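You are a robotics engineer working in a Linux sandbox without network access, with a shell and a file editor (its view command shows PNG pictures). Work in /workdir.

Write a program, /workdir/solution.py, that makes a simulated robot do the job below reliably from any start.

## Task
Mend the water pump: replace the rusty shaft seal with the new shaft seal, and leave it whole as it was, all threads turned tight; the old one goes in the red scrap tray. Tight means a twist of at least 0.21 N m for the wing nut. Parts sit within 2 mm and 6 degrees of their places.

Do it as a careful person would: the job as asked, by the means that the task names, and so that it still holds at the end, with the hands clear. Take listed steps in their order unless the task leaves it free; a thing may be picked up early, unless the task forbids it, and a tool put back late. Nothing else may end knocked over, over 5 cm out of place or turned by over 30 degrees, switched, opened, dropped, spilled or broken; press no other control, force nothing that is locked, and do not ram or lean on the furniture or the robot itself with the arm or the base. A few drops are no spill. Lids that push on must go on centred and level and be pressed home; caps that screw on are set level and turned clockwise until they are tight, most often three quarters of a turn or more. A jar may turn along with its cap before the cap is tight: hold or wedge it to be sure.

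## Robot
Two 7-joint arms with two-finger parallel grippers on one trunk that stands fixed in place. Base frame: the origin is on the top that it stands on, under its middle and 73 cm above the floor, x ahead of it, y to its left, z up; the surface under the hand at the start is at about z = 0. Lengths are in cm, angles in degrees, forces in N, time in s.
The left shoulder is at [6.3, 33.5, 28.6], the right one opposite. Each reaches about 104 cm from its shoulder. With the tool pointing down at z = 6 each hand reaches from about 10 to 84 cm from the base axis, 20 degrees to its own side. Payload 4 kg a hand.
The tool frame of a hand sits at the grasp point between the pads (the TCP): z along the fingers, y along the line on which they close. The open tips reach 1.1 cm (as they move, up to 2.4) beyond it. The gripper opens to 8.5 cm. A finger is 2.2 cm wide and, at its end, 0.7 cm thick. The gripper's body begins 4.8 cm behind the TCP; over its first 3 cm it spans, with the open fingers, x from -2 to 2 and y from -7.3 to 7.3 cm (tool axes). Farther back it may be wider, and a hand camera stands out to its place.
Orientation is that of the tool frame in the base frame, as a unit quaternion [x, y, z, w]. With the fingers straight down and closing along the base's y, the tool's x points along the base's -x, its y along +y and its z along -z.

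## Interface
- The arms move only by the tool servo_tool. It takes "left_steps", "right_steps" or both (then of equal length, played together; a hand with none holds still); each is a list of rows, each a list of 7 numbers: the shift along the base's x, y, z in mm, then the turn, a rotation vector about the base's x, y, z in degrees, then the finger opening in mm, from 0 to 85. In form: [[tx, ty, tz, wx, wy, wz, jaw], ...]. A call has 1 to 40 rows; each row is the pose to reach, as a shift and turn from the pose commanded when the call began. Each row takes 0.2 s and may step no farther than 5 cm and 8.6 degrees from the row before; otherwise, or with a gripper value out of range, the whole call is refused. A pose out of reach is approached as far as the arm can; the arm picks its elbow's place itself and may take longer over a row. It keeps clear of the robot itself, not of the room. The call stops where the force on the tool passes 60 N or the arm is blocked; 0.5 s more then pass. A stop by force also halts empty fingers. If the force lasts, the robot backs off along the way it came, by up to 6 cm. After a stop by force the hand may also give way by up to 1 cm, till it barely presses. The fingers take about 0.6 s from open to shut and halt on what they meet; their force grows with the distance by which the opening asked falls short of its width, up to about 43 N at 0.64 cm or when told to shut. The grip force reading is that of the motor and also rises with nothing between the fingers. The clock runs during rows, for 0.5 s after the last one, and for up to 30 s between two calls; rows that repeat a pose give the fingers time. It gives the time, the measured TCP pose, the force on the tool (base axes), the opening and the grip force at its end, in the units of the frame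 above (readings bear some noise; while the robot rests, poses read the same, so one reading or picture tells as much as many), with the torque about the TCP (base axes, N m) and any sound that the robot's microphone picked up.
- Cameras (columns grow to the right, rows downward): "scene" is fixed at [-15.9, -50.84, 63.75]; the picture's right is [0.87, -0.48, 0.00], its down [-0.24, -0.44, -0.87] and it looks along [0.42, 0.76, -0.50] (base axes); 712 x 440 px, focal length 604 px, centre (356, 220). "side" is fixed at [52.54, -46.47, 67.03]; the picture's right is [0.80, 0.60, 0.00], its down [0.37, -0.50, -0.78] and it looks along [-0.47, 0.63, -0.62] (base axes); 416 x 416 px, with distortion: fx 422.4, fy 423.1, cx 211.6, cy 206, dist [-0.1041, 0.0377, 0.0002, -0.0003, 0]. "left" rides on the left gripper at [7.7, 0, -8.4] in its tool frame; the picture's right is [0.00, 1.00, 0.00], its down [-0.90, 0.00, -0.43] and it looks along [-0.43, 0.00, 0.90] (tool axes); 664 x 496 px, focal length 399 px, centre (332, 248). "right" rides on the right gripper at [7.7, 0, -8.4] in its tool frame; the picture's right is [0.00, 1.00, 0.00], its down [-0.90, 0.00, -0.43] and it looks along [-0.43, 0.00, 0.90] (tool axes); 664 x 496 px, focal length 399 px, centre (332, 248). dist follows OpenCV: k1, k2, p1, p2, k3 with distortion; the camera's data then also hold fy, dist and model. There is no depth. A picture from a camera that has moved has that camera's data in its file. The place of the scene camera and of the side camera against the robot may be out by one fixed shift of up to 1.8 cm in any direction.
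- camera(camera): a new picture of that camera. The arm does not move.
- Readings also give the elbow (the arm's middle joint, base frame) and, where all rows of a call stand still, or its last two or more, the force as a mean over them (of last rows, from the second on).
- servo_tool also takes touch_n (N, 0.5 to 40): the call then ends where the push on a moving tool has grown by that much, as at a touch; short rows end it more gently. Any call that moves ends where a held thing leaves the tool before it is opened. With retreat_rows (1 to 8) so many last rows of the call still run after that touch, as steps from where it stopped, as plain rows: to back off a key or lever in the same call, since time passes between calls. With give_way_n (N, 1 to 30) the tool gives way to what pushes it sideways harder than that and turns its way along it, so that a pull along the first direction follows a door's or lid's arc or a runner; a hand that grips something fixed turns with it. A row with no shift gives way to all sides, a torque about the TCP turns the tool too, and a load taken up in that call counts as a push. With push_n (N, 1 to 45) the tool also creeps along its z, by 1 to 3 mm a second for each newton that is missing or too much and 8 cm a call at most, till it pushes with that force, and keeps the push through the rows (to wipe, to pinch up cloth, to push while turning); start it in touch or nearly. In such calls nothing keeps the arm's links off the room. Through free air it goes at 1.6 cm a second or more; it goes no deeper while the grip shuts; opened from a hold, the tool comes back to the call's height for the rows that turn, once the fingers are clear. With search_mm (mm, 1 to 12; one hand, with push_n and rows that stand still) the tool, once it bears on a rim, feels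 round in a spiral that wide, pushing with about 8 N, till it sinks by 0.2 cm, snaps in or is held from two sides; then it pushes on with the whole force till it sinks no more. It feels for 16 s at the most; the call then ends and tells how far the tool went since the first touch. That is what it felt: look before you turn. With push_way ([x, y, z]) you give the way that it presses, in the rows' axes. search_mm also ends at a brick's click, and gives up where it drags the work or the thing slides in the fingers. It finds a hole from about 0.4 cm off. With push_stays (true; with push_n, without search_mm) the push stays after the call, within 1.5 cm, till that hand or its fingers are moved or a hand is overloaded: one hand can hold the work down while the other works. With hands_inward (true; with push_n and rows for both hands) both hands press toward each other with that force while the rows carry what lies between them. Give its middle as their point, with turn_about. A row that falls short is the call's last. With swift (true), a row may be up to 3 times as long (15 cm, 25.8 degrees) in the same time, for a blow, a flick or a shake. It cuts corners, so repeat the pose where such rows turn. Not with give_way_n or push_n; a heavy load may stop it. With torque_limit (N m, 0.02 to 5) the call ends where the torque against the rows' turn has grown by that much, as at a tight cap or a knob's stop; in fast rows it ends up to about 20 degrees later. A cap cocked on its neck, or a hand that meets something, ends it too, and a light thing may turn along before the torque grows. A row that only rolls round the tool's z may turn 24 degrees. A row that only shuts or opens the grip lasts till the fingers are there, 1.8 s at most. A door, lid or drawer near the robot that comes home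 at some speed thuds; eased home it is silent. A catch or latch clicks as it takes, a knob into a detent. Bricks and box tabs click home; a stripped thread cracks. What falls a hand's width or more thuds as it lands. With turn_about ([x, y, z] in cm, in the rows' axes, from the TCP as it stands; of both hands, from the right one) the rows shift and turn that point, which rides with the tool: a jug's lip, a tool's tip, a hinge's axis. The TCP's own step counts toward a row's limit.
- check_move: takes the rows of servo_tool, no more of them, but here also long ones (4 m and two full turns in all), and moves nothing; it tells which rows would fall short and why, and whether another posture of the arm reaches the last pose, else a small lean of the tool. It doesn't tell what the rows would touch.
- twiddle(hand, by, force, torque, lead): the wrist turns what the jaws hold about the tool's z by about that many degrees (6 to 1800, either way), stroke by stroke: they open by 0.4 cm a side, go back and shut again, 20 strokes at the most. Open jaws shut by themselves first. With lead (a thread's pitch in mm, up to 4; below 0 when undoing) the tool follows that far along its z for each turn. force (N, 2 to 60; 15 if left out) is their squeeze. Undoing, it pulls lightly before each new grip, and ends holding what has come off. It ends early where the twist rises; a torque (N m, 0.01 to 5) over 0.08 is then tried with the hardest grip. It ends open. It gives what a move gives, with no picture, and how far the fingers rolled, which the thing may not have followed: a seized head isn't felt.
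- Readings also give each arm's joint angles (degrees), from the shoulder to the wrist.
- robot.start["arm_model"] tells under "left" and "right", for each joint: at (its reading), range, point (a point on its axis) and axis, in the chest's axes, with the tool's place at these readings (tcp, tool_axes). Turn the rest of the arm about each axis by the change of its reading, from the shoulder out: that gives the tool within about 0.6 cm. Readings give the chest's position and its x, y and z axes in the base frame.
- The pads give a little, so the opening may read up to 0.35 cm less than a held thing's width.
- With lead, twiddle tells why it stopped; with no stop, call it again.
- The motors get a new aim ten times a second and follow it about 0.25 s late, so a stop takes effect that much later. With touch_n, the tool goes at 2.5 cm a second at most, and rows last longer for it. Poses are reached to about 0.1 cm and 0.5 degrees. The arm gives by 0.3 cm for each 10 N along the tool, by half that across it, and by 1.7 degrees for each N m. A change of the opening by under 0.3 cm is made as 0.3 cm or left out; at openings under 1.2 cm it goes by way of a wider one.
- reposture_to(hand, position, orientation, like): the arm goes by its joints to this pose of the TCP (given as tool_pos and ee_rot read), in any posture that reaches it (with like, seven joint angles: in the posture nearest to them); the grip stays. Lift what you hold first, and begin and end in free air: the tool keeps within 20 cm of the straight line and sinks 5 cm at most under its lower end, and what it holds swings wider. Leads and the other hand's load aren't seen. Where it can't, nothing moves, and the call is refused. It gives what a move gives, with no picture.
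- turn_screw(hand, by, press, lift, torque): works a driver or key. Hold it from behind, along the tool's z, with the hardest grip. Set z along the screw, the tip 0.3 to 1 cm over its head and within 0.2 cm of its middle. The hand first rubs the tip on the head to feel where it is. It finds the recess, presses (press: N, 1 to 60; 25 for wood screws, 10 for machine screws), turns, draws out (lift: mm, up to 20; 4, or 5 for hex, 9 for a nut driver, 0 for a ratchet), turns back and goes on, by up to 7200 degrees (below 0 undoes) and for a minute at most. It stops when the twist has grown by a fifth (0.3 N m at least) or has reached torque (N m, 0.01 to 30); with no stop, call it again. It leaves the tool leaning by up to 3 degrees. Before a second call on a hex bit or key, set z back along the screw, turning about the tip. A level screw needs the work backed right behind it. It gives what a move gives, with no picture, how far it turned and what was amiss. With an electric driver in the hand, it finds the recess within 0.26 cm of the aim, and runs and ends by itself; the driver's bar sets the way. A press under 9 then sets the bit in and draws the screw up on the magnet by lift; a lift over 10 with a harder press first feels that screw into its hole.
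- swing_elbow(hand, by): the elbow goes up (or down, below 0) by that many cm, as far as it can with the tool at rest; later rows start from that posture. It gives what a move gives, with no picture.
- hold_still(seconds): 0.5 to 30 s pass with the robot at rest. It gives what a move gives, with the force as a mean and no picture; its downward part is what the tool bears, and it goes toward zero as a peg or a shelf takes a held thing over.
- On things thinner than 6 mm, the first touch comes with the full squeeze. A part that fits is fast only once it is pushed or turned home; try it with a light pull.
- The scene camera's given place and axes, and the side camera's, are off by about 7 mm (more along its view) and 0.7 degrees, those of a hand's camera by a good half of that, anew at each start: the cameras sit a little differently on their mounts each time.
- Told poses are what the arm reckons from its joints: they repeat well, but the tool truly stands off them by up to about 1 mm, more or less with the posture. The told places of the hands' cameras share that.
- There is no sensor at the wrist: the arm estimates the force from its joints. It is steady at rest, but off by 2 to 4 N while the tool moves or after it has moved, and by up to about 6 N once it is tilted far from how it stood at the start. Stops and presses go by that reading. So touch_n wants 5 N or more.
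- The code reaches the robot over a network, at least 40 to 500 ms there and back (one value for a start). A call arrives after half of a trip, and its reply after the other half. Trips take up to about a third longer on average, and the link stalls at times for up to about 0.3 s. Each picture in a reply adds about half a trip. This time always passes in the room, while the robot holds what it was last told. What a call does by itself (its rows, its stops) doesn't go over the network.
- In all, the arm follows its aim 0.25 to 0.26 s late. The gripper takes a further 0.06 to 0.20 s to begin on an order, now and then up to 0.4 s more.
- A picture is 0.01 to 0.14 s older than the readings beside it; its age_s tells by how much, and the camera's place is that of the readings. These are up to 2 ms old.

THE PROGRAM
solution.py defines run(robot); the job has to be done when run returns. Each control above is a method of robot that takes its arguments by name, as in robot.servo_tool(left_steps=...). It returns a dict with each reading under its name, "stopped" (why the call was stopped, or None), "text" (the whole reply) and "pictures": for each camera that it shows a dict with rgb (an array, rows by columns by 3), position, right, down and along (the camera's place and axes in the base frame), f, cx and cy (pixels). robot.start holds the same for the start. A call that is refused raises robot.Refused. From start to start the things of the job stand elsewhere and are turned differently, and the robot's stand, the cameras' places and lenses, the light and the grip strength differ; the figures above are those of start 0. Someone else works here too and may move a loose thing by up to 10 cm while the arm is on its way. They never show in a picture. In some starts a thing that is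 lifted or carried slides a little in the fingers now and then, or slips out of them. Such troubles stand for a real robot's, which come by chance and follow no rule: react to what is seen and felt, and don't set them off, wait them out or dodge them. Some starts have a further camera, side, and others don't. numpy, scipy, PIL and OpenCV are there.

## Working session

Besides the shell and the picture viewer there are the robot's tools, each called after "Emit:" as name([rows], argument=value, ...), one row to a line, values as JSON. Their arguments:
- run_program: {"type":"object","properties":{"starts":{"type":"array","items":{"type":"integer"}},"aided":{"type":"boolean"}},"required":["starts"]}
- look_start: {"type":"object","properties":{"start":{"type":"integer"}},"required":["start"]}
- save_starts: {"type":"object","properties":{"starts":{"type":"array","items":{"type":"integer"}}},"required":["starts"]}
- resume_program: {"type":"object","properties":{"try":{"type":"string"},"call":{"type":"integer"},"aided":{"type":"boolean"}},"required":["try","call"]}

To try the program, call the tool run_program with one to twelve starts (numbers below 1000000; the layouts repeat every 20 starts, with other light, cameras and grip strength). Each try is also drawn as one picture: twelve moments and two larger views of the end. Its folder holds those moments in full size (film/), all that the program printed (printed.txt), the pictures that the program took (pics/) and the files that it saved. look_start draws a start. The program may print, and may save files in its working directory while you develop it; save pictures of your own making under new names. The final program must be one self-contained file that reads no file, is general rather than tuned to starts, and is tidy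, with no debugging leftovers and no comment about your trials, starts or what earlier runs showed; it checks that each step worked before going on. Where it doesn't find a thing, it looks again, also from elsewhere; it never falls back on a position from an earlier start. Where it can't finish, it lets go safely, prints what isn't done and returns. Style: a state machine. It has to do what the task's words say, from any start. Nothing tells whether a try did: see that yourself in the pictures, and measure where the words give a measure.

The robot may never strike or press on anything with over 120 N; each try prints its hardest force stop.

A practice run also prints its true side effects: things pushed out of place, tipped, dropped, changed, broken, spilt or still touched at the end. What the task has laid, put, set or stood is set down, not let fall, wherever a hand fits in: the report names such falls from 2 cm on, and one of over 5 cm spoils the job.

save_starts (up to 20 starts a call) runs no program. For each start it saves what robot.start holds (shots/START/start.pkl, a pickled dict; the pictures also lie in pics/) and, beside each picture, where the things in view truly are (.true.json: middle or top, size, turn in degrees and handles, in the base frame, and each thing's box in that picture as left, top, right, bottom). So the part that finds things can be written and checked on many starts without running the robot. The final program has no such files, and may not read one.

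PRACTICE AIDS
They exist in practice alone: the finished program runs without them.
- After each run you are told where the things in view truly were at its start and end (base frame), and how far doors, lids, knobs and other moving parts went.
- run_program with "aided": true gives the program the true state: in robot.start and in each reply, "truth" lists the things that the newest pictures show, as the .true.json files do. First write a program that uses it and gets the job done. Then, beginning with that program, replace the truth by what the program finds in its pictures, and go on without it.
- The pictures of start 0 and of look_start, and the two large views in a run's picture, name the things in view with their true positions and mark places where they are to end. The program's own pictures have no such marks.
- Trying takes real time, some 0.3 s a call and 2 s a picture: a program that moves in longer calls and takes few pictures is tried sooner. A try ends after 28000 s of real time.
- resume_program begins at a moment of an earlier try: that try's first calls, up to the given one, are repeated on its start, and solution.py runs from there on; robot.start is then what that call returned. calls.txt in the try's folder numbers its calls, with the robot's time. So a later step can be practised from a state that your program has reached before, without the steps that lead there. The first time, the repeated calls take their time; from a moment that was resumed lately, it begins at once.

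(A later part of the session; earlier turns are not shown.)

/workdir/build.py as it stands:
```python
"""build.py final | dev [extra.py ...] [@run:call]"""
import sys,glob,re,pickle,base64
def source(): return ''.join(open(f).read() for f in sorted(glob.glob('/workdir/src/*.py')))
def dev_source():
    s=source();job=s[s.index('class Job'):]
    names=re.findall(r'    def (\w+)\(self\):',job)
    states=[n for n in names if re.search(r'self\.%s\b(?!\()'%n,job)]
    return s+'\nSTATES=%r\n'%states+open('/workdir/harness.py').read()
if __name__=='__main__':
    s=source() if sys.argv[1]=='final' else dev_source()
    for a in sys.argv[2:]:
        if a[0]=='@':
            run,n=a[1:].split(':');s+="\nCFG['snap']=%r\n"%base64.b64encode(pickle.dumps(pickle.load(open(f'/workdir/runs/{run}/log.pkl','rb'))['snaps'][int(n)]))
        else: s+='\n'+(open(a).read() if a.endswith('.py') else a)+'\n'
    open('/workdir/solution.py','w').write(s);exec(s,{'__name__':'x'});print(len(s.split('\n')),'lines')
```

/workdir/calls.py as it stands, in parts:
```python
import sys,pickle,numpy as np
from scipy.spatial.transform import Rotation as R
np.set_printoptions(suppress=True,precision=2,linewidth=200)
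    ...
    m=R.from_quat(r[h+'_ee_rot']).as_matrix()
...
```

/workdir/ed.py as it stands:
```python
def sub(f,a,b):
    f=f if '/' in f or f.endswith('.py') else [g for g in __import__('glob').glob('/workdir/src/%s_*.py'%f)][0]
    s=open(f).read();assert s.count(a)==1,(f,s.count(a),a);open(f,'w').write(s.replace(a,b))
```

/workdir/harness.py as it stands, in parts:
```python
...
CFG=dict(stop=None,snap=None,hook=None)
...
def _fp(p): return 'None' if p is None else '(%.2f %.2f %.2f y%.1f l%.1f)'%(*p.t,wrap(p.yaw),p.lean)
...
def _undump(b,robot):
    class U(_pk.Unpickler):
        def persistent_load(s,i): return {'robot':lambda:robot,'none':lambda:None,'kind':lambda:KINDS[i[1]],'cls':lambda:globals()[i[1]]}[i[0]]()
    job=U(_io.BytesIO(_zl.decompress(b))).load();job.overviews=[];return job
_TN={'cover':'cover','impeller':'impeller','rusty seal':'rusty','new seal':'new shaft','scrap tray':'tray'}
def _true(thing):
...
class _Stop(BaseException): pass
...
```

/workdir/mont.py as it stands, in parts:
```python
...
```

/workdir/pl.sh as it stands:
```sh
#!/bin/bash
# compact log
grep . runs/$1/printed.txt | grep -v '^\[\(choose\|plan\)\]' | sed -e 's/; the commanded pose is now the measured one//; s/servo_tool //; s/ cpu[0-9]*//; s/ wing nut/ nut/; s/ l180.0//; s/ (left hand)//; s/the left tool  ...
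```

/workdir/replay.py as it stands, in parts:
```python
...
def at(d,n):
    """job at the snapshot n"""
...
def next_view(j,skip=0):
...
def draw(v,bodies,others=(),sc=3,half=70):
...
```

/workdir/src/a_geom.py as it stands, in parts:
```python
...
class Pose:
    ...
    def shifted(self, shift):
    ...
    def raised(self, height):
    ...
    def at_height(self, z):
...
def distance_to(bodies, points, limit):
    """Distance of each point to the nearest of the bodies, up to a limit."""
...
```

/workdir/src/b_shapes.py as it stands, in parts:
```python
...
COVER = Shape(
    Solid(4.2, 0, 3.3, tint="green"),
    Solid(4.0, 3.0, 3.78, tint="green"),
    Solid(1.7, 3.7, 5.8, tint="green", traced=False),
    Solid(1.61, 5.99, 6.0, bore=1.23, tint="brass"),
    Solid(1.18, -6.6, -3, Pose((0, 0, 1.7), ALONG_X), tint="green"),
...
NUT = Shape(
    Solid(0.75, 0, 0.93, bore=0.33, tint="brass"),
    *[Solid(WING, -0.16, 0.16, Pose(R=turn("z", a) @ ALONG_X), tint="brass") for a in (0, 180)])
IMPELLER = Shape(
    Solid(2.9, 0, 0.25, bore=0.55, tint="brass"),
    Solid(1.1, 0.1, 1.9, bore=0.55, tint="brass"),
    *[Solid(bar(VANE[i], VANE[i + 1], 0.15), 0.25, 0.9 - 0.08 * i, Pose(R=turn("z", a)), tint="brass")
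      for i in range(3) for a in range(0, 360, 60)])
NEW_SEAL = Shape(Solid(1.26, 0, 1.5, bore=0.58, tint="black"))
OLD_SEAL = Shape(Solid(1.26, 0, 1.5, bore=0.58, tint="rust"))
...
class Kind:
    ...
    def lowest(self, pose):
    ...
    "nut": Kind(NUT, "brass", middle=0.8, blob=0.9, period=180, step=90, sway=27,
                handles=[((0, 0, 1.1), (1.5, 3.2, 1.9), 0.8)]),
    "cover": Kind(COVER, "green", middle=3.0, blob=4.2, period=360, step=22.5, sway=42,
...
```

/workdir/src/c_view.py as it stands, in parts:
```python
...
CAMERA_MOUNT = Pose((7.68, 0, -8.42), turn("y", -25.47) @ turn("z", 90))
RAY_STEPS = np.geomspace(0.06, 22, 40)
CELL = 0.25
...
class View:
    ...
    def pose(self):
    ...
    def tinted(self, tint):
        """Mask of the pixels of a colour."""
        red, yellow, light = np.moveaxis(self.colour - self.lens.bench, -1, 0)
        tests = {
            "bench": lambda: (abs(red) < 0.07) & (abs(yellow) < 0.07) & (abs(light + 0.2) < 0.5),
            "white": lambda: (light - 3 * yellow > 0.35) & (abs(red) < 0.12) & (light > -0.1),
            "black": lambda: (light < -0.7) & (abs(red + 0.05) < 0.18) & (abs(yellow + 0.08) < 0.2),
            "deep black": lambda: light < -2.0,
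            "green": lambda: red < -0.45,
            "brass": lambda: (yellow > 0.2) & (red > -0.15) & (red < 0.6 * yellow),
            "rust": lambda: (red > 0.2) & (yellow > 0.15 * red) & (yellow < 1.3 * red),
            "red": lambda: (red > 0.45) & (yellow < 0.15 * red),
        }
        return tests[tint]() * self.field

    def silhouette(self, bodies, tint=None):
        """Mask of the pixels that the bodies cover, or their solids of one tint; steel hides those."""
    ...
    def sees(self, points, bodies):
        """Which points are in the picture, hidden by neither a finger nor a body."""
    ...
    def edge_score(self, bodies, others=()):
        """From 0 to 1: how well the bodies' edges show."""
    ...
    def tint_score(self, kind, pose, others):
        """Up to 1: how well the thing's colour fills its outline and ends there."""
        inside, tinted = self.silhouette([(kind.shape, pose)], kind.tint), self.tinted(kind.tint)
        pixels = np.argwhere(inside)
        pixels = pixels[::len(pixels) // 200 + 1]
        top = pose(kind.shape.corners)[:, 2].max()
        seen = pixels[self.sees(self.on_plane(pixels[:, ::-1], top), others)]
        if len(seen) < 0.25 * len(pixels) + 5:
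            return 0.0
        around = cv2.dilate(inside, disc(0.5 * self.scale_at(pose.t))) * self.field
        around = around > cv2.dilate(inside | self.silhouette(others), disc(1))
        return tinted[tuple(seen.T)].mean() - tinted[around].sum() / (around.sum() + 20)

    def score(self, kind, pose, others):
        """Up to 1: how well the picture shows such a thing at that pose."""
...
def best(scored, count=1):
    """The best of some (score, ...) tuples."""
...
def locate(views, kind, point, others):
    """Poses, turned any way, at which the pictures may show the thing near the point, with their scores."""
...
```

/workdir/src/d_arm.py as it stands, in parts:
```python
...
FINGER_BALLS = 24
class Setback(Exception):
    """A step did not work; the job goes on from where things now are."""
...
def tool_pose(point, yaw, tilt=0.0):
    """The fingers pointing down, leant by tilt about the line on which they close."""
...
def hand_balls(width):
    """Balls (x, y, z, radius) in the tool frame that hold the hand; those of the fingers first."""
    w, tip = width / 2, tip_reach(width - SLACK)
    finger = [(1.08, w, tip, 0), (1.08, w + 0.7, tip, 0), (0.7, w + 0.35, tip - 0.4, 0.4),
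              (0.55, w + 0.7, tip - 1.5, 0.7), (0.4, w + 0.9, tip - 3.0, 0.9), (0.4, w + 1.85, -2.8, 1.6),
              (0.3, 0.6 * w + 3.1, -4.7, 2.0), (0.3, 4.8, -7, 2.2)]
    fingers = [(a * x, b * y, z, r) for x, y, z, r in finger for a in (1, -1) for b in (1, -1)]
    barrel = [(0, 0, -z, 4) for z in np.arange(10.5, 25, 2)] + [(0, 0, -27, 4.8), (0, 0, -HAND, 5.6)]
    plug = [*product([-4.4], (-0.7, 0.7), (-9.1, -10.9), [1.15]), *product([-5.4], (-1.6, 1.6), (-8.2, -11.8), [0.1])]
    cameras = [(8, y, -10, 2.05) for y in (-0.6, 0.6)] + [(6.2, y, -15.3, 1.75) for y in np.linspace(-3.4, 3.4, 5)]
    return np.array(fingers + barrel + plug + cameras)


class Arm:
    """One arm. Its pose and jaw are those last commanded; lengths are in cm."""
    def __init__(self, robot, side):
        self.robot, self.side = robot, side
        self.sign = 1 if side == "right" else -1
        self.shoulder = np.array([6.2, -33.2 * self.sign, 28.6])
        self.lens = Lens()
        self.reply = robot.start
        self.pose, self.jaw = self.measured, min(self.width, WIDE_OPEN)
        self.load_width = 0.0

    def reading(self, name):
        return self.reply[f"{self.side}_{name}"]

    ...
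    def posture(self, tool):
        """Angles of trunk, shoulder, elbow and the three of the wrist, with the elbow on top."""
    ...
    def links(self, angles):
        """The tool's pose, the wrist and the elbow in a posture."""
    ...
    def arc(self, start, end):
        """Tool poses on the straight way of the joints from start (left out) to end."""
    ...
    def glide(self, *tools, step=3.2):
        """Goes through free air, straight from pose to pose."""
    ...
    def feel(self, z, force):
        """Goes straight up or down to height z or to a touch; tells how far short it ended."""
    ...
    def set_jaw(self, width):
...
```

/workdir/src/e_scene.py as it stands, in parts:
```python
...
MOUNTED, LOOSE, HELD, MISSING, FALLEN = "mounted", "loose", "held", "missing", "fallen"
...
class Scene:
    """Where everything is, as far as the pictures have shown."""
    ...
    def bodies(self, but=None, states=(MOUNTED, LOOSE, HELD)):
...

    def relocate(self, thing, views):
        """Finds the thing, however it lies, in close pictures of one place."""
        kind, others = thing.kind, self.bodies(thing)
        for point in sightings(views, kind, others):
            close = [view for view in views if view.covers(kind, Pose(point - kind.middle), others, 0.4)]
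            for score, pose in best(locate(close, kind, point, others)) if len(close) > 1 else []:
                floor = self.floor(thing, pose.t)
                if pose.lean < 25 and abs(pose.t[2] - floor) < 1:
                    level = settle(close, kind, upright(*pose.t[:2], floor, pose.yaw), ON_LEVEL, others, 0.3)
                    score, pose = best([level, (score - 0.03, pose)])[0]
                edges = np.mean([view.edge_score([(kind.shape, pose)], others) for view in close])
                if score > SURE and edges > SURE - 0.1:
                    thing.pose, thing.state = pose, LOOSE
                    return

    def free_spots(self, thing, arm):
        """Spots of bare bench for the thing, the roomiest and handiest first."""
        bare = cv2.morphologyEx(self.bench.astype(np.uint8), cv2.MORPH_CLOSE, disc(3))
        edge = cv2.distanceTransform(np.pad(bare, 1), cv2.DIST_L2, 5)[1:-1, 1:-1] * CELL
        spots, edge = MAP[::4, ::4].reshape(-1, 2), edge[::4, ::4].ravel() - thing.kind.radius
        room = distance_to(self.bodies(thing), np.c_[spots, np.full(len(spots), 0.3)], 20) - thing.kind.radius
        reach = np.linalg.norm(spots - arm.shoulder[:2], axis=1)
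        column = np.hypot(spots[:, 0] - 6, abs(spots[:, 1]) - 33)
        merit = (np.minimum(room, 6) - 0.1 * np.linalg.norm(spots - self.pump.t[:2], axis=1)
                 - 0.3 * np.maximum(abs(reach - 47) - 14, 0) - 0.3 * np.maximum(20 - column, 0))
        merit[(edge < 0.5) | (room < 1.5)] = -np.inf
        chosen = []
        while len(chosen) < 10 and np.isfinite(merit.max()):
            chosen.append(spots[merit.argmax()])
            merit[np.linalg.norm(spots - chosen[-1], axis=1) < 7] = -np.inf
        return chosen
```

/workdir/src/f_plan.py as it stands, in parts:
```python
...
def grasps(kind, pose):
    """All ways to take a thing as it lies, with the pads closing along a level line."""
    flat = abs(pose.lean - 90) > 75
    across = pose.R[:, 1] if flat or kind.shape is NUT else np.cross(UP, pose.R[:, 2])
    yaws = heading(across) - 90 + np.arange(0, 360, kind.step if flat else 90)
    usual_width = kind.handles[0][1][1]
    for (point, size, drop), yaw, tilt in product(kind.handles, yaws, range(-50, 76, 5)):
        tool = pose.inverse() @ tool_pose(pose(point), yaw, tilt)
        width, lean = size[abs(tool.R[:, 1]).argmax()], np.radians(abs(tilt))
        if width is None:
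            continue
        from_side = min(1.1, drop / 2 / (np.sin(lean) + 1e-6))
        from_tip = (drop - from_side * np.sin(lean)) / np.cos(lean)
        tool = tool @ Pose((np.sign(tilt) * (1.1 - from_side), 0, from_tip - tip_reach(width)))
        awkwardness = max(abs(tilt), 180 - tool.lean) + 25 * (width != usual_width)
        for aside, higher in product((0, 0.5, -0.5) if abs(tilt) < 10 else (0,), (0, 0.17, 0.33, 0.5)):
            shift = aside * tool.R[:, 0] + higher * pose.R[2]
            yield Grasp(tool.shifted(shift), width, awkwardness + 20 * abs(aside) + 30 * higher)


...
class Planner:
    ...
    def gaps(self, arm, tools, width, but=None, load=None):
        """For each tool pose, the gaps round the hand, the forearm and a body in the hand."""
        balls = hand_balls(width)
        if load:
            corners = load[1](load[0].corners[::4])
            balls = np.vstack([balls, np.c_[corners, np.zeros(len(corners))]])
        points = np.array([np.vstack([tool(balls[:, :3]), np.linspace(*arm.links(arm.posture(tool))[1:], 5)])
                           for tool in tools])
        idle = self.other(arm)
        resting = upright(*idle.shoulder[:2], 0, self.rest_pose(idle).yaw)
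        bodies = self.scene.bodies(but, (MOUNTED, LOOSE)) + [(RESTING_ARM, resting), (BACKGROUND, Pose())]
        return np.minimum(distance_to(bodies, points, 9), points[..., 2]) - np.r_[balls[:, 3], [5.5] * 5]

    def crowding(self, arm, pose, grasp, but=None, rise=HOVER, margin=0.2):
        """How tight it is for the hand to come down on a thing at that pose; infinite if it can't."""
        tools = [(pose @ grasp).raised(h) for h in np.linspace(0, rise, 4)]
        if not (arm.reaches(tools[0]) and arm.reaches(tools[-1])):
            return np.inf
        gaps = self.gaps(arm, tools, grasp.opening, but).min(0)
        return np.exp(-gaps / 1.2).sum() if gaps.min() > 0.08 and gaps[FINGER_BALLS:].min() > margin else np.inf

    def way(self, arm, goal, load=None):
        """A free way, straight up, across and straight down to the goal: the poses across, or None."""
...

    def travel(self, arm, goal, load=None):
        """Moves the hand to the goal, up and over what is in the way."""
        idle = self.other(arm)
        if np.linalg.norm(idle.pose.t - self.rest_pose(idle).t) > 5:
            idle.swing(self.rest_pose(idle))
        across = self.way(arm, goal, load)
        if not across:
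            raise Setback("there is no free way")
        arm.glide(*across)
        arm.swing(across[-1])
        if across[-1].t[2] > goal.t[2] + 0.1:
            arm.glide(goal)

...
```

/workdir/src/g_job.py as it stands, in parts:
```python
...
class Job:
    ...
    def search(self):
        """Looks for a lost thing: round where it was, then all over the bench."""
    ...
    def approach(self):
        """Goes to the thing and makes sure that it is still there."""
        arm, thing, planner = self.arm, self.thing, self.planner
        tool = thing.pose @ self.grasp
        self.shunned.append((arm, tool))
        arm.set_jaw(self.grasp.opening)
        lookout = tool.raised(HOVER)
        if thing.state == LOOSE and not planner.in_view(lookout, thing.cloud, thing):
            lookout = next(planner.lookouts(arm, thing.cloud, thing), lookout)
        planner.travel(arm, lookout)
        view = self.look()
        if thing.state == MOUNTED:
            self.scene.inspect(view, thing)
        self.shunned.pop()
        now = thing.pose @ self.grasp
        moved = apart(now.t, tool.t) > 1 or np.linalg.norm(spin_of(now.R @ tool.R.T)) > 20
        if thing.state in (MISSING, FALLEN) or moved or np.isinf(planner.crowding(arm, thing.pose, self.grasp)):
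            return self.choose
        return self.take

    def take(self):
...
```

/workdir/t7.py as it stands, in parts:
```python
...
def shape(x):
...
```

```bash
cd /workdir && bash pl.sh 020_start30 | sed -n '/#19[0-9] /,$p' | head -30;  bash pl.sh 020_start32 | sed -n '/#340 /,/#50[0-9] /p' | head -70; cat > t11.py <<'E'
from replay import *
j,name=at('020_start30',222);s=j.scene.impeller
print(name,_fp(s.pose),s.state,s.astray,_fp(j.scene.leaflet))
print([(t.name,t.state,_fp(t.pose)) for t in j.scene.things])
E
python3 t11.py
```

```text
[line_up] #191 t505 left new seal pump (28.98 -6.95 18.81 y100.0) w2.44
   pic26 hold True (28.96 -6.90 16.17 y-20.0 l0.1) slid [-0.03  0.01 -0.  ] [ 0.02 -0.01  0.  ] s0.83 
[mount] #192 t505 left new seal pump (28.98 -6.95 18.81 y100.0) w2.44
   feel short 0.51 at z 13.32 [1.5, 0.9, -0.6]
   feel short 1.51 at z 13.32 [1.4, 0.2, -0.8]
   pic27 inspect new seal (28.99 -6.94 10.74 y-20.0 l0.0) s0.88 
[approach] #198 t514 left impeller pump (28.99 -6.95 18.32 y100.0) w3.93
[take] #203 t523 left impeller pump (32.06 17.96 8.36 y178.7) w3.53
[carry] #207 t529 left impeller pump (32.08 17.98 5.56 y177.9) w2.04
   >> #208 stopped in row 4: the held thing left the tool
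carry: the left hand has lost what it held
[recover] #208 t531 left impeller pump (32.14 17.86 12.48 y177.6 l179.9) w0.00
[search] #212 t535 left impeller bench (32.14 17.86 17.48 y177.6 l179.9) w1.28
Giving up: no hand can get at the impeller.
[let_go] #222 t550 left impeller open (32.14 26.43 16.16 y-90.0 l165.0) w8.53
[report] #225 t589 left impeller open (32.14 26.43 26.00 y-90.0 l165.0) w8.53
Not done: the impeller is not on the pump; the cover is not on the pump; the first nut is not on the pump; the second wing nut is not on the pump.
[approach] #340 t765 left second nut pump (24.11 -22.66 21.65 y33.3) w4.48
   pic43 review second nut loose -> loose (33.80 -13.66 -0.00 y81.9 l0.0) s0.78 
[approach] #345 t773 left second nut bench (38.01 -9.07 7.62 y100.5) w4.48
[take] #350 t780 left second nut bench (33.87 -13.20 8.33 y81.9 l165.0) w4.48
[carry] #354 t787 left second nut bench (33.89 -13.18 5.53 y82.5 l165.0) w3.20
   >> #355 heard: thud | stopped in row 11: the held thing left the tool
carry: the left hand has lost what it held
[recover] #355 t790 left second nut bench (29.30 -14.08 22.44 y98.9 l168.9) w0.00
[search] #359 t794 left second nut bench (29.30 -14.08 22.44 y98.9 l168.9) w1.28
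[approach] #369 t808 left second nut bench (35.23 -8.30 17.16 y-135.0 l165.0) w8.51
[approach] #375 t827 left second nut bench (42.81 -13.09 7.76 y24.0 l175.0) w2.85
[approach] #379 t831 left second nut bench (42.66 -13.13 8.16 y23.6 l170.0) w2.85
[approach] #384 t836 left second nut bench (42.82 -13.04 7.76 y24.1 l175.0) w2.85
[approach] #388 t840 left second nut bench (42.65 -13.11 8.16 y23.3 l170.0) w2.85
[approach] #393 t844 left second nut bench (42.82 -13.05 7.76 y24.2 l175.0) w2.85
[approach] #398 t850 left second nut bench (42.92 -13.02 7.67 y23.4) w2.85
[approach] #402 t854 left second nut bench (42.66 -13.14 8.16 y23.6 l170.0) w2.85
[approach] #407 t859 left second nut bench (42.81 -13.08 7.76 y24.2 l175.0) w2.85
[take] #411 t863 left second nut bench (42.64 -13.12 8.16 y24.0 l170.0) w2.85
take: the left hand has lost what it held
[recover] #415 t870 left second nut bench (42.65 -13.16 5.36 y24.3 l170.0) w0.35
[carry] #417 t872 left second nut bench (42.65 -13.16 8.36 y24.3 l170.0) w0.35
   >> #418 heard: thud
carry: the left hand has lost what it held
[recover] #418 t877 left second nut bench (8.70 -13.05 25.16 y10.0 l170.0) w0.00
   >> #419 stopped in row 1: the held thing left the tool
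[search] #422 t879 left second nut bench (8.70 -13.01 25.12 y9.9 l169.8) w1.28
[approach] #439 t918 left second nut open (17.79 1.77 15.85 y165.0 l165.0) w8.48
[approach] #444 t936 left second nut open (10.43 4.19 7.86 y131.4 l155.0) w4.48
[take] #449 t947 left second nut open (10.38 4.18 7.85 y131.5 l150.0) w4.48
take: the fingers did not get the second nut
[recover] #452 t953 left second nut open (10.40 4.25 2.85 y131.8 l150.0) w1.41
[search] #455 t956 left second nut bench (10.40 4.25 7.85 y131.8 l150.0) w2.69
[approach] #465 t970 left second nut bench (18.72 4.53 16.16 y-180.0 l165.0) w8.51
[take] #469 t982 left second nut bench (11.47 3.33 7.76 y160.8 l175.0) w2.82
[carry] #473 t989 left second nut bench (11.44 3.34 4.96 y160.6 l175.0) w1.47
[check_spot] #476 t995 left second nut bench (9.13 -12.93 7.76 y-150.0 l175.0) w1.47
   pic71 hold True (8.99 -12.96 4.95 y120.1 l0.2) slid [-0.04  0.01 -0.  ] [-0.01  0.02 -0.35] s0.76 
[set_down] #477 t995 left second nut bench (9.13 -12.93 7.76 y-150.0 l175.0) w1.47
   feel short 0.81 at z 2.77 [0.0, -0.1, 3.1]
[approach] #481 t1002 left second nut pump (9.13 -12.93 7.77 y-150.0 l175.0) w2.82
[take] #485 t1009 left second nut pump (8.95 -12.96 7.62 y119.8) w4.48
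[carry] #489 t1016 left second nut pump (8.98 -12.96 4.82 y120.2) w3.17
[line_up] #492 t1022 left second nut pump (24.11 -11.43 20.62 y-160.6) w3.17
   pic74 hold True (24.04 -11.45 17.99 y-164.3 l0.2) slid [-0.07  0.04 -0.  ] [0.01 0.02 3.48] s0.78 
[mount] #493 t1022 left second nut pump (24.11 -11.43 20.62 y-160.6) w3.17
   feel short 0.49 at z 17.31 [1.1, -0.1, 3.1]
   pic75 inspect second nut (24.10 -11.45 14.73 y-158.3 l0.0) s0.75 
[start_thread] #498 t1028 left second nut pump (24.16 -11.38 22.31 y-157.2) w4.51
   pic76 inspect second nut (24.12 -11.43 14.73 y-158.3 l0.0) s0.75 
   pic77 inspect second nut (24.10 -11.45 14.62 y15.9 l0.0) s0.69 
[run_down] #511 t1046 left second nut pump (24.12 -11.43 21.20 y14.4) w4.51
   pic78 inspect second nut (24.10 -11.46 14.69 y15.1 l0.0) s0.60 
   pic79 inspect second nut (24.11 -11.44 14.11 y-55.1 l0.0) s0.64 
[tighten] #540 t1143 left second nut pump (24.10 -11.46 21.77 y14.3) w4.48
   pic80 inspect second nut (24.14 -11.44 14.22 y-55.3 l0.0) s0.70 
   drive -18 left -0 g3.0 -0.03 [0.0, -1.3, 0.9]
   drive -18 left 0 g5.6 0.04 [-0.9, 1.1, 0.2]
   drive -4 left 0 g6.3 0.1 [-0.7, 1.2, 0.5]
   drive -4 left -0 g7.5 0.07 [-0.3, 0.7, 0.8]
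   drive -4 left 0 g8.8 0.34 [0.5, 0.0, 0.9]
   drive -4 left 0 g9.1 0.17 [-0.8, -0.2, 1.0]
   drive -4 left 0 g10.1 0.24 [-0.3, -1.5, 1.5]
   drive -4 left 0 g11.3 0.32 [-2.9, 0.1, 1.7]
   drive -4 left 0 g12.1 0.47 [-1.0, 1.2, 0.8]
   drive -4 left 0 g13.7 0.32 [-0.2, -1.1, -0.5]
   drive -4 left -0 g14.4 0.44 [-2.4, 0.8, 0.9]
   drive -4 left 0 g15.0 0.53 [-2.6, 0.3, 1.0]
   pic81 inspect second nut (24.07 -11.48 14.04 y159.0 l0.0) s0.63 
The second nut took a twist of 0.39 N m.
choose (32.24 18.01 0.22 y-44.7 l179.1) loose True (42.56 6.52 0.00 y4.6 l0.0)
[('scrap tray', 'loose', '(13.98 12.70 -0.01 y93.6 l0.0)'), ('cover', 'loose', '(7.00 -17.02 -0.00 y-40.1 l0.0)'), ('impeller', 'loose', '(32.24 18.01 0.22 y-44.7 l179.1)'), ('first wing nut', 'loose', '(28.99 -21.93 -0.00 y100.1 l0.0)'), ('second wing nut', 'loose', '(14.03 -6.89 -0.00 y-160.2 l0.0)'), ('rusty seal', 'loose', '(14.22 10.19 0.40 y-99.9 l0.0)'), ('new seal', 'mounted', '(28.99 -6.94 10.74 y-20.0 l0.0)')]
```

View /workdir/runs/020_start30/film.png

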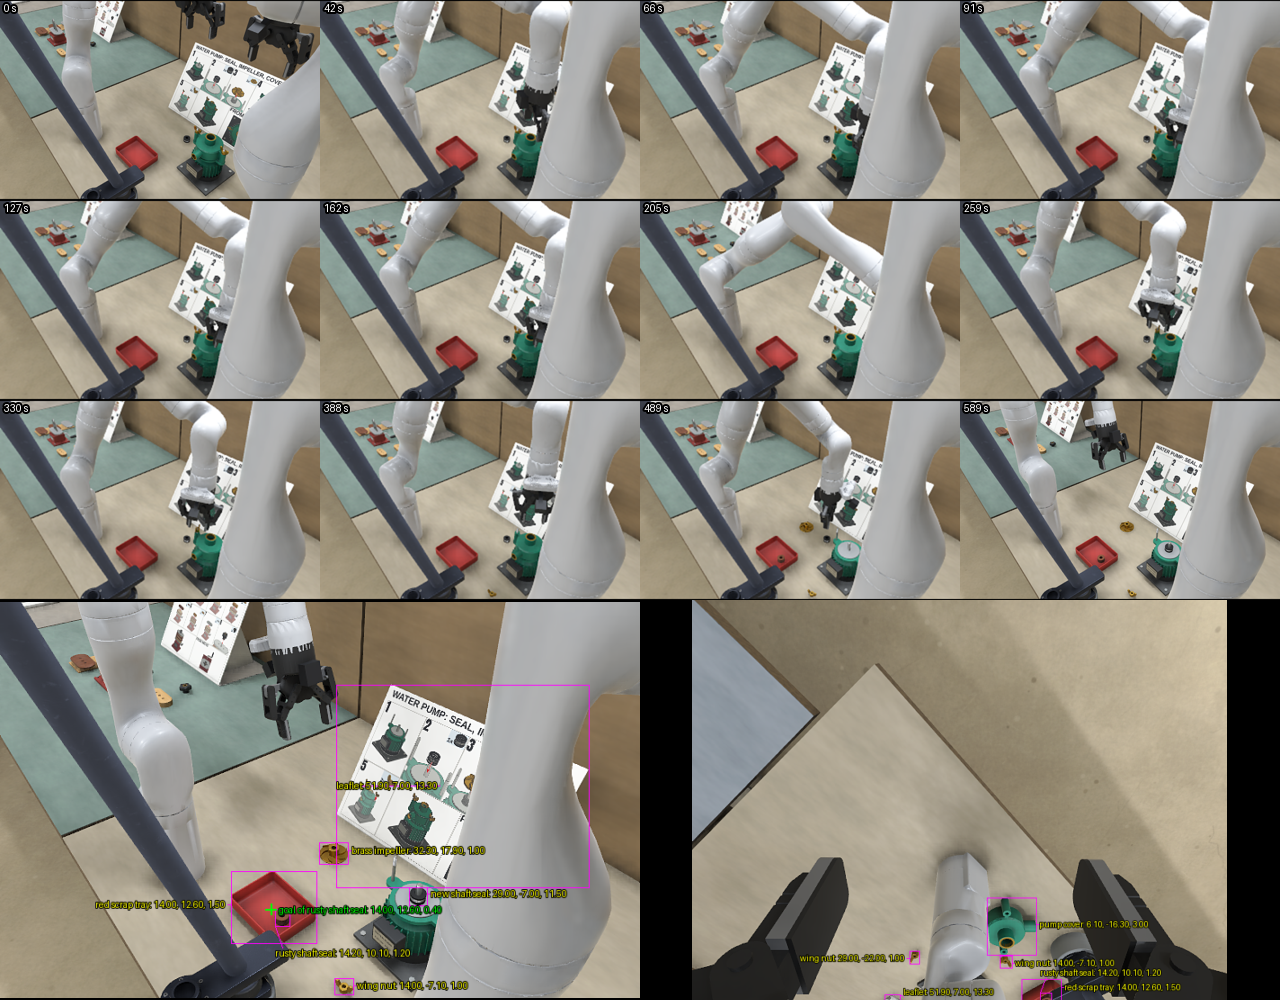

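```bash
cd /workdir && cat > reloc.py <<'E'
"""reloc.py run:call ... : replays searches, draws the fits"""
from replay import *
import replay,sys
ims=[]
_rl=Scene.relocate
def rl(s,thing,views):
    _rl(s,thing,views)
    print('  relocate',thing.name,thing.state,_fp(thing.pose),'low %.2f'%thing.kind.lowest(thing.pose),[round(v.score(thing.kind,thing.pose,s.bodies(thing)),2) for v in views],_true(thing))
    for v in (views+views[-1:]*3)[:4]: ims.append(draw(v,[thing.body],s.bodies(thing),sc=300/(2*H[thing.kind.shape]),half=H[thing.kind.shape]))
H={NUT:50,IMPELLER:75,COVER:150,NEW_SEAL:50,OLD_SEAL:50}
Scene.relocate=rl
_lk=Arm.look
def lk(a):
    v=_lk(a);v.raw=a.robot._r.raw;return v
Arm.look=lk
for d in sys.argv[1:]:
    j,name=at(d.split(':')[0],int(d.split(':')[1]))
    try: j.search()
    except (_Stop,Setback) as e: print(e)
cv2.imwrite('v/reloc.png',np.vstack([np.hstack(ims[i:i+4]) for i in range(0,len(ims),4)]))
E
python3 reloc.py 020_start32:359 020_start32:422 020_start32:455 020_start30:212
```

```text
[search] #359 t0 cpu0 left second wing nut bench (29.30 -14.08 22.44 y98.9 l168.9) w1.28
  relocate second wing nut loose (42.95 -13.03 -0.00 y114.0 l0.0) low -0.00 [np.float64(0.71), np.float64(0.81), np.float64(0.77)] 
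[search] #422 t808 cpu8 left second wing nut bench (8.70 -13.01 25.12 y9.9 l169.8) w1.28
  relocate second wing nut fallen (9.01 -12.95 21.96 y99.9 l0.2) low 21.96 [0.0, 0.0, np.float64(-0.07)] 
  relocate second wing nut loose (10.71 3.85 0.62 y-48.6 l91.4) low -0.15 [np.float64(0.77), np.float64(0.74), np.float64(0.73)] 
[search] #455 t918 cpu23 left second wing nut open (10.40 4.25 7.85 y131.8 l150.0) w2.69
  relocate second wing nut loose (11.33 3.38 -0.00 y70.8 l0.0) low -0.00 [np.float64(0.75), np.float64(0.77), np.float64(0.74)] 
[search] #212 t970 cpu29 left impeller pump (32.14 17.86 17.48 y177.6 l179.9) w1.28
  relocate impeller loose (32.24 18.01 0.22 y-44.7 l179.1) low -1.70 [np.float64(0.72), np.float64(0.74), np.float64(0.75)] 
```

View /workdir/v/reloc.png

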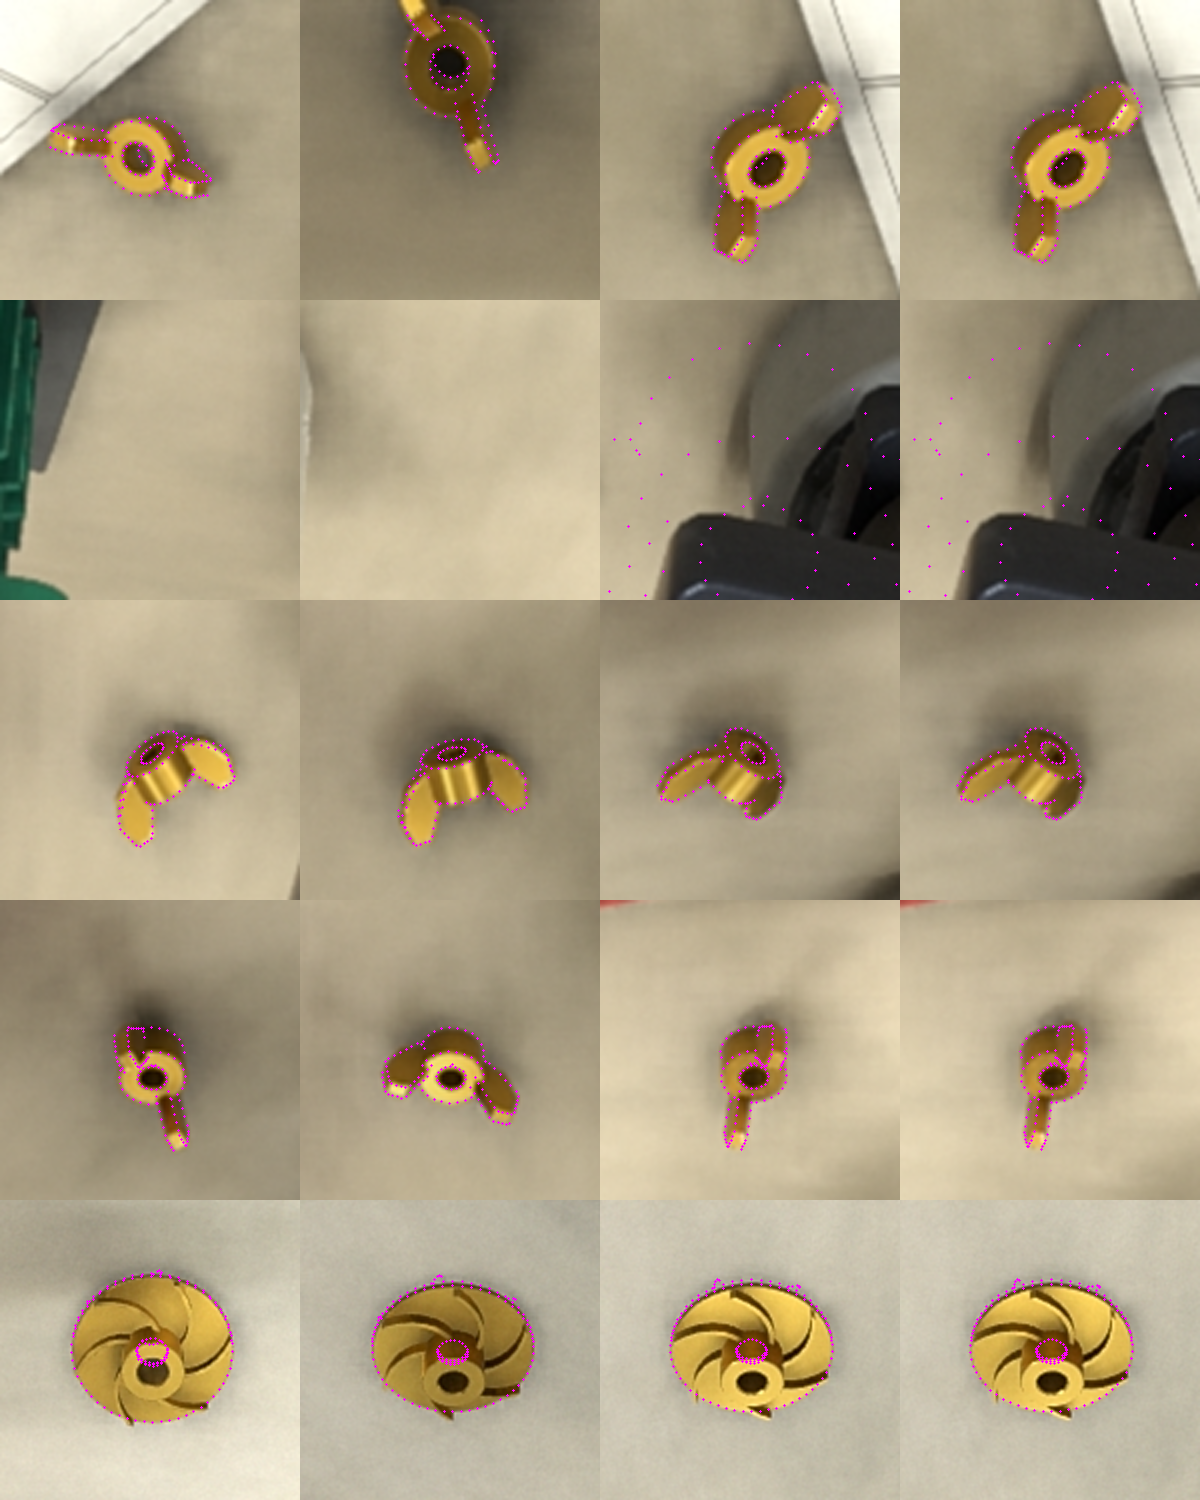

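```bash
cd /workdir && cat > x_probe.py <<'E'
def hook(j):
    def probe():
        arm=j.arm;stud=j.scene.pump((0,5.6,0));arm.set_jaw(3.87)
        first=True
        for yaw,pts in ((90,[(4.4,0),(5,0),(5.7,0),(6.4,0),(7.2,0),(8,0),(8.8,0),(9.6,0),(10.3,0),(11,0),(9.4,1.6),(9.4,2.3),(8,1.6),(8,2.3),(8,2.9),(6.5,1.6),(6.5,2.3),(6.5,3.0),(5,1.2),(5,2),(5,2.8),(5,3.6),(3.5,3.2),(5,-1.2),(5,-2),(5,-2.8),(3.5,-3.2),(8,-2.3),(8,-2.9)]),):
            for x,y in pts:
                t=tool_pose((0,0,0),yaw);t=t.shifted(stud-t((x,y,0))).at_height(9.3)
                if first: j.planner.travel(arm,t.raised(5));first=False
                arm.glide(arm.pose.at_height(9.3),t);s=arm.feel(3.3,6)
                print('probe',x,y,'tool z %.2f'%(arm.pose.t[2]-15.8),'free' if s<.05 else '')
        arm.glide(arm.pose.at_height(12));raise _Stop()
    return probe
CFG['hook']=hook
E
python3 build.py dev x_probe.py @020_start6:181
```

```text
1808 lines
```

Emit:
resume_program(try="020_start6", call=181)

```text
start 6: the program ran to its end; ended at 631 s after 63 calls; force stops 0; side effects: none; picture: runs/021_start6/film.png
truly, at the start (base frame, cm): new shaft seal middle [14.9, -25.6, 0.8], turned 119.0 degrees; pump cover middle [17.8, -17.0, 13.4], turned -90.0 degrees; wing nut middle [19.0, -11.4, 15.0], turned -90.0 degrees; wing nut middle [19.0, -22.6, 15.0], turned -90.0 degrees; red scrap tray top [16.7, 3.0, 0.4], turned 17.0 degrees; leaflet middle [42.1, -19.8, 13.3], turned -72.0 degrees
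truly, at the end (base frame, cm): new shaft seal middle [14.9, -25.6, 0.8], turned 119.0 degrees; brass impeller middle [26.0, -33.0, 1.0], turned -88.0 degrees; pump cover middle [41.4, 15.0, 3.0], turned -31.0 degrees; wing nut middle [31.0, 7.0, 1.0], turned -12.0 degrees; wing nut middle [4.0, -13.0, 1.0], turned 70.0 degrees; rusty shaft seal middle [16.7, 2.9, 1.2], turned -90.0 degrees; red scrap tray top [16.8, 3.0, 0.4], turned 17.0 degrees; red scrap tray middle [16.8, 3.0, 1.5], turned 17.0 degrees; leaflet middle [42.1, -19.8, 13.3], turned -72.0 degrees
6.5 2.3 tool z -12.50 free
probe 6.5 3.0 tool z -12.50 free
probe 5 1.2 tool z -12.50 free
probe 5 2 tool z -12.50 free
probe 5 2.8 tool z -12.50 free
probe 5 3.6 tool z -12.50 free
probe 3.5 3.2 tool z -12.50 free
probe 5 -1.2 tool z -12.50 free
probe 5 -2 tool z -12.50 free
probe 5 -2.8 tool z -12.50 free
probe 3.5 -3.2 tool z -12.50 free
   feel short 1.96 at z 5.26 [-0.4, 1.5, 0.7]
probe 8 -2.3 tool z -10.54 
   feel short 1.95 at z 5.25 [0.9, 1.8, 2.8]
probe 8 -2.9 tool z -10.55 
dev stop
```

```bash
cd /workdir && grep probe runs/021_start6/printed.txt | sed 's/probe //; s/tool z//' | tr '\n' ';'; python3 calls.py 020_start6 190 192 | cut -c1-400; ls runs/021_start6/film
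```

```text
4.4 0  -11.23 ;5 0  -10.98 ;5.7 0  -10.65 ;6.4 0  -9.30 ;7.2 0  -8.93 ;8 0  -8.53 ;8.8 0  -8.35 ;9.6 0  -10.25 ;10.3 0  -10.55 ;11 0  -10.55 ;9.4 1.6  -10.55 ;9.4 2.3  -10.54 ;8 1.6  -12.50 free;8 2.3  -12.50 free;8 2.9  -12.50 free;6.5 1.6  -12.50 free;6.5 2.3  -12.50 free;6.5 3.0  -12.50 free;5 1.2  -12.50 free;5 2  -12.50 free;5 2.8  -12.50 free;5 3.6  -12.50 free;3.5 3.2  -12.50 free;5 -1.2  -12.50 free;5 -2  -12.50 free;5 -2.8  -12.50 free;3.5 -3.2  -12.50 free;8 -2.3  -10.54 ;8 -2.9  -10.55 ;190 servo (4, -0.0, -0.0, -120.0, -0.0, -0.0, 0.0, 38.7)  ->t499 [14.99, -25.66, 8.16] ax [0. 0.] y-140.8 F [0.2, 2.7, 0.8] w 3.87 g 0.1 
191 servo (1, 0.0, 0.0, -15.0, 0.0, 0.0, 0.0, 38.7)  ->t500 [14.95, -25.62, 6.66] ax [0. 0.] y-140.8 F [0.8, 2.3, -1.2] w 3.87 g 0.0 
192 servo (11, 0.0, 0.0, -35.0, 0.0, 0.0, 0.0, 38.7) {'touch_n': 10} ->t502 [14.97, -25.66, 4.87] ax [ 0.4 -0.4] y-140.6 F [-1.1, 1.3, -0.5] w 3.87 g 0.1 stopped in row 9 (left hand): the force 
00_0s.png
01_42s.png
02_71s.png
03_97s.png
04_132s.png
05_166s.png
06_218s.png
07_279s.png
08_350s.png
09_412s.png
10_512s.png
11_631s.png
```

```bash
cd /workdir && cat > t11.py <<'E'
from replay import *
ims=[]
for d,n,nm in (('020_start27',104,3),('020_start31',113,3),('020_start39',109,3),('020_start26',199,2)):
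    j,name=at(d,n);v=next_view(j,d=='020_start26' and 2);t=j.scene.things[nm];o=j.scene.bodies(t)
    print(v.file,v.edge_score([t.body],o),v.tint_score(t.kind,t.pose,o),v.sees(t.cloud,o).mean())
    ims.append(np.vstack([cv2.resize(v.raw[...,::-1],(360,270)),draw(v,[t.body],o,sc=3,half=60)]))
cv2.imwrite('v/a.png',np.hstack(ims))
E
python3 t11.py
```

```text
/workdir/runs/020_start27/pics/139_left.png 0.48808933751064515 0.1111111111111111 1.0
/workdir/runs/020_start31/pics/150_left.png 0.48577543929824396 0.2634730538922156 1.0
/workdir/runs/020_start39/pics/146_left.png 0.48089547229537477 0.18072289156626506 1.0
/workdir/runs/020_start26/pics/251_left.png 0.2063085867334523 0.5271317829457365 0.896551724137931
```

View /workdir/v/a.png

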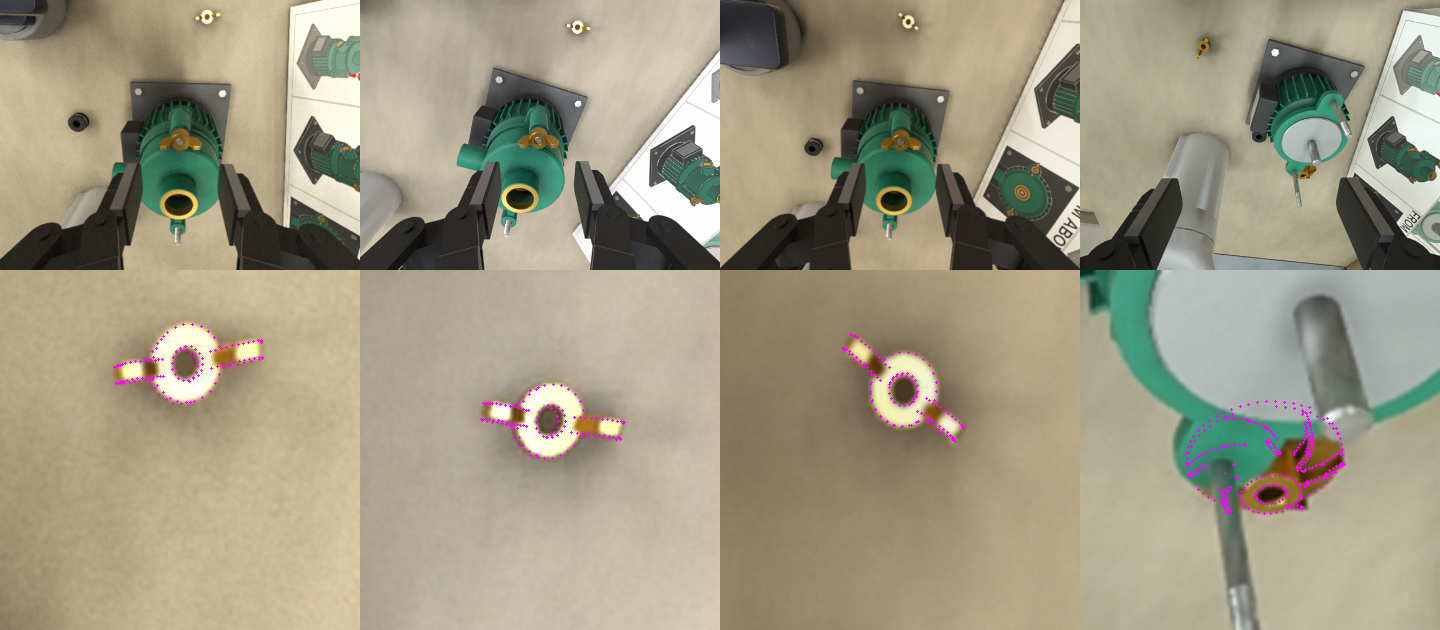

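```bash
cd /workdir && python3 - <<'E'
from ed import sub
sub('c','RAY_STEPS = np.geomspace(0.06, 22, 40)','RAY_STEPS = np.r_[np.geomspace(0.06, 4, 26), np.arange(4.8, 22, 0.8)]')
sub('c','''            "deep black": lambda: light < -2.0,
''','''            "deep black": lambda: light < -2.0,
            "glint": lambda: (light > 0.25) & (yellow > -0.35) & (abs(red + 0.05) < 0.18),
''')
sub('c','''        inside, tinted = self.silhouette([(kind.shape, pose)], kind.tint), self.tinted(kind.tint)
''','''        inside, tinted = self.silhouette([(kind.shape, pose)], kind.tint), self.tinted(kind.tint)
        if kind.tint == "brass":
            tinted |= self.tinted("glint")
''')
sub('d','''    cameras = [(8, y, -10, 2.05) for y in (-0.6, 0.6)] + [(6.2, y, -15.3, 1.75) for y in np.linspace(-3.4, 3.4, 5)]
''','''    cameras = [(8.2, 0, -9.75, 1.5), (7.2, 0, -10.2, 1.4), (8.4, 0, -11.5, 1.6), (4.9, 0, -11.9, 1.1),
               *[(6.2, y, -15.3, 1.75) for y in np.linspace(-3.4, 3.4, 5)]]
''')
sub('b','handles=[((0, 0, 1.1), (1.5, 3.2, 1.9), 0.8)]),','handles=[((0, 0, 1.1), (None, 3.2, None), 0.8), ((0, 0, 0.5), (1.5, None, None), 0.3)]),')
sub('f','''        for aside, higher in product((0, 0.5, -0.5) if abs(tilt) < 10 else (0,), (0, 0.17, 0.33, 0.5)):
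''','''        for aside, higher in product((0, 0.5, -0.5) if abs(tilt) < 10 else (0,), np.linspace(0, 0.65 * drop, 4)):
''')
sub('f','''        points = np.array([np.vstack([tool(balls[:, :3]), np.linspace(*arm.links(arm.posture(tool))[1:], 5)])
                           for tool in tools])
''','''        points = np.array([np.vstack([tool(balls[:, :3]), np.linspace(*arm.links(arm.posture(tool))[1:], 5)])
                           for tool in tools])
        own_shoulder = np.linalg.norm(points - arm.shoulder, axis=-1) - 9.5
''')
sub('f','''        return np.minimum(distance_to(bodies, points, 9), points[..., 2]) - np.r_[balls[:, 3], [5.5] * 5]
''','''        nearest = np.min([distance_to(bodies, points, 9), own_shoulder, points[..., 2]], 0)
        return nearest - np.r_[balls[:, 3], [5.5] * 5]
''')
sub('f','''        return np.exp(-gaps / 1.2).sum() if gaps.min() > 0.08 and gaps[FINGER_BALLS:].min() > margin else np.inf
''','''        free = gaps.min() > min(margin, 0.08) and gaps[FINGER_BALLS:].min() > margin
        return np.exp(-gaps / 1.2).sum() if free else np.inf
''')
sub('f','''        across = self.way(arm, goal, load)
        if not across:
            raise Setback("there is no free way")
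        arm.glide(*across)
''','''        while not (across := self.way(arm, goal, load)):
            self.retrace(arm, load)
        arm.glide(*across)
        arm.trail.append(across)
''')
sub('f','''    def travel(self, arm, goal, load=None):
''','''    def retrace(self, arm, load):
        """Takes the hand out of a corner by the way that it last came."""
        back = arm.arc(arm.pose, arm.trail[-1][-1]) + arm.trail.pop()[::-1] if arm.trail else []
        if not back or self.gaps(arm, back, arm.width, load=load).min() < 0:
            raise Setback("there is no free way")
        arm.glide(*back)

    def travel(self, arm, goal, load=None):
''')
sub('d','''        self.load_width = 0.0

    def reading''','''        self.load_width = 0.0
        self.trail = []

    def reading''')
sub('g','''        if thing.state in (MISSING, FALLEN) or moved or np.isinf(planner.crowding(arm, thing.pose, self.grasp)):
            return self.choose
        return self.take
''','''        free = np.isfinite(planner.crowding(arm, thing.pose, self.grasp, margin=-0.05))
        return self.take if thing.state in (MOUNTED, LOOSE) and free and not moved else self.choose
''')
sub('e','''                 - 0.3 * np.maximum(abs(reach - 47) - 14, 0) - 0.3 * np.maximum(20 - column, 0))
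''','''                 - 0.3 * np.maximum([abs(reach - 47) - 14, 20 - column, 8 - spots[:, 0]], 0).sum(0))
''')
sub('e','''            for score, pose in best(locate(close, kind, point, others)) if len(close) > 1 else []:
''','''            found = locate(close, kind, point, others) if len(close) > 1 else []
            for score, pose in best((score - self.unrest(thing, pose) / 5, pose) for score, pose in found):
''')
sub('e','''    def relocate(self, thing, views):
''','''    def unrest(self, thing, pose):
        """How far the thing would hover or sink in at that pose, beyond what the models allow for."""
        points = pose(thing.kind.shape.points)
        gap = min(points[:, 2].min(), distance_to(self.bodies(thing), points, 5).min())
        return max(abs(gap) - 0.35, 0.0)

    def relocate(self, thing, views):
''')
E
python3 --version; python3 t11.py; python3 - <<'E'
import sys;sys.path.insert(0,'/workdir')
from replay import *
ims=[]
for d,n,nm in (('020_start27',104,3),('020_start31',113,3),('020_start39',109,3),('020_start30',198,3)):
    j,name=at(d,n);v=next_view(j);im=v.raw[...,::-1].copy();im[v.tinted('glint')>0]=(255,0,255);ims.append(cv2.resize(im,(400,300)))
cv2.imwrite('v/a.png',np.hstack(ims))
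E
sed -i 's/job.overviews=\[\];/job.overviews=[];[a.__dict__.setdefault("trail",[]) for a in job.arms];/' harness.py; python3 reloc.py 020_start30:212
```

```text
Python 3.13.15
/workdir/runs/020_start27/pics/139_left.png 0.48808933751064515 0.7222222222222222 1.0
/workdir/runs/020_start31/pics/150_left.png 0.48577543929824396 0.6946107784431138 1.0
/workdir/runs/020_start39/pics/146_left.png 0.48089547229537477 0.6265060240963856 1.0
/workdir/runs/020_start26/pics/251_left.png 0.30514187703231804 0.7816091954022989 0.5632183908045977
[search] #212 t0 cpu0 left impeller pump (32.14 17.86 17.48 y177.6 l179.9) w1.28
  relocate impeller loose (32.25 17.99 -0.00 y19.8 l0.0) low -0.00 [np.float64(0.73), np.float64(0.73), np.float64(0.73)] 
```

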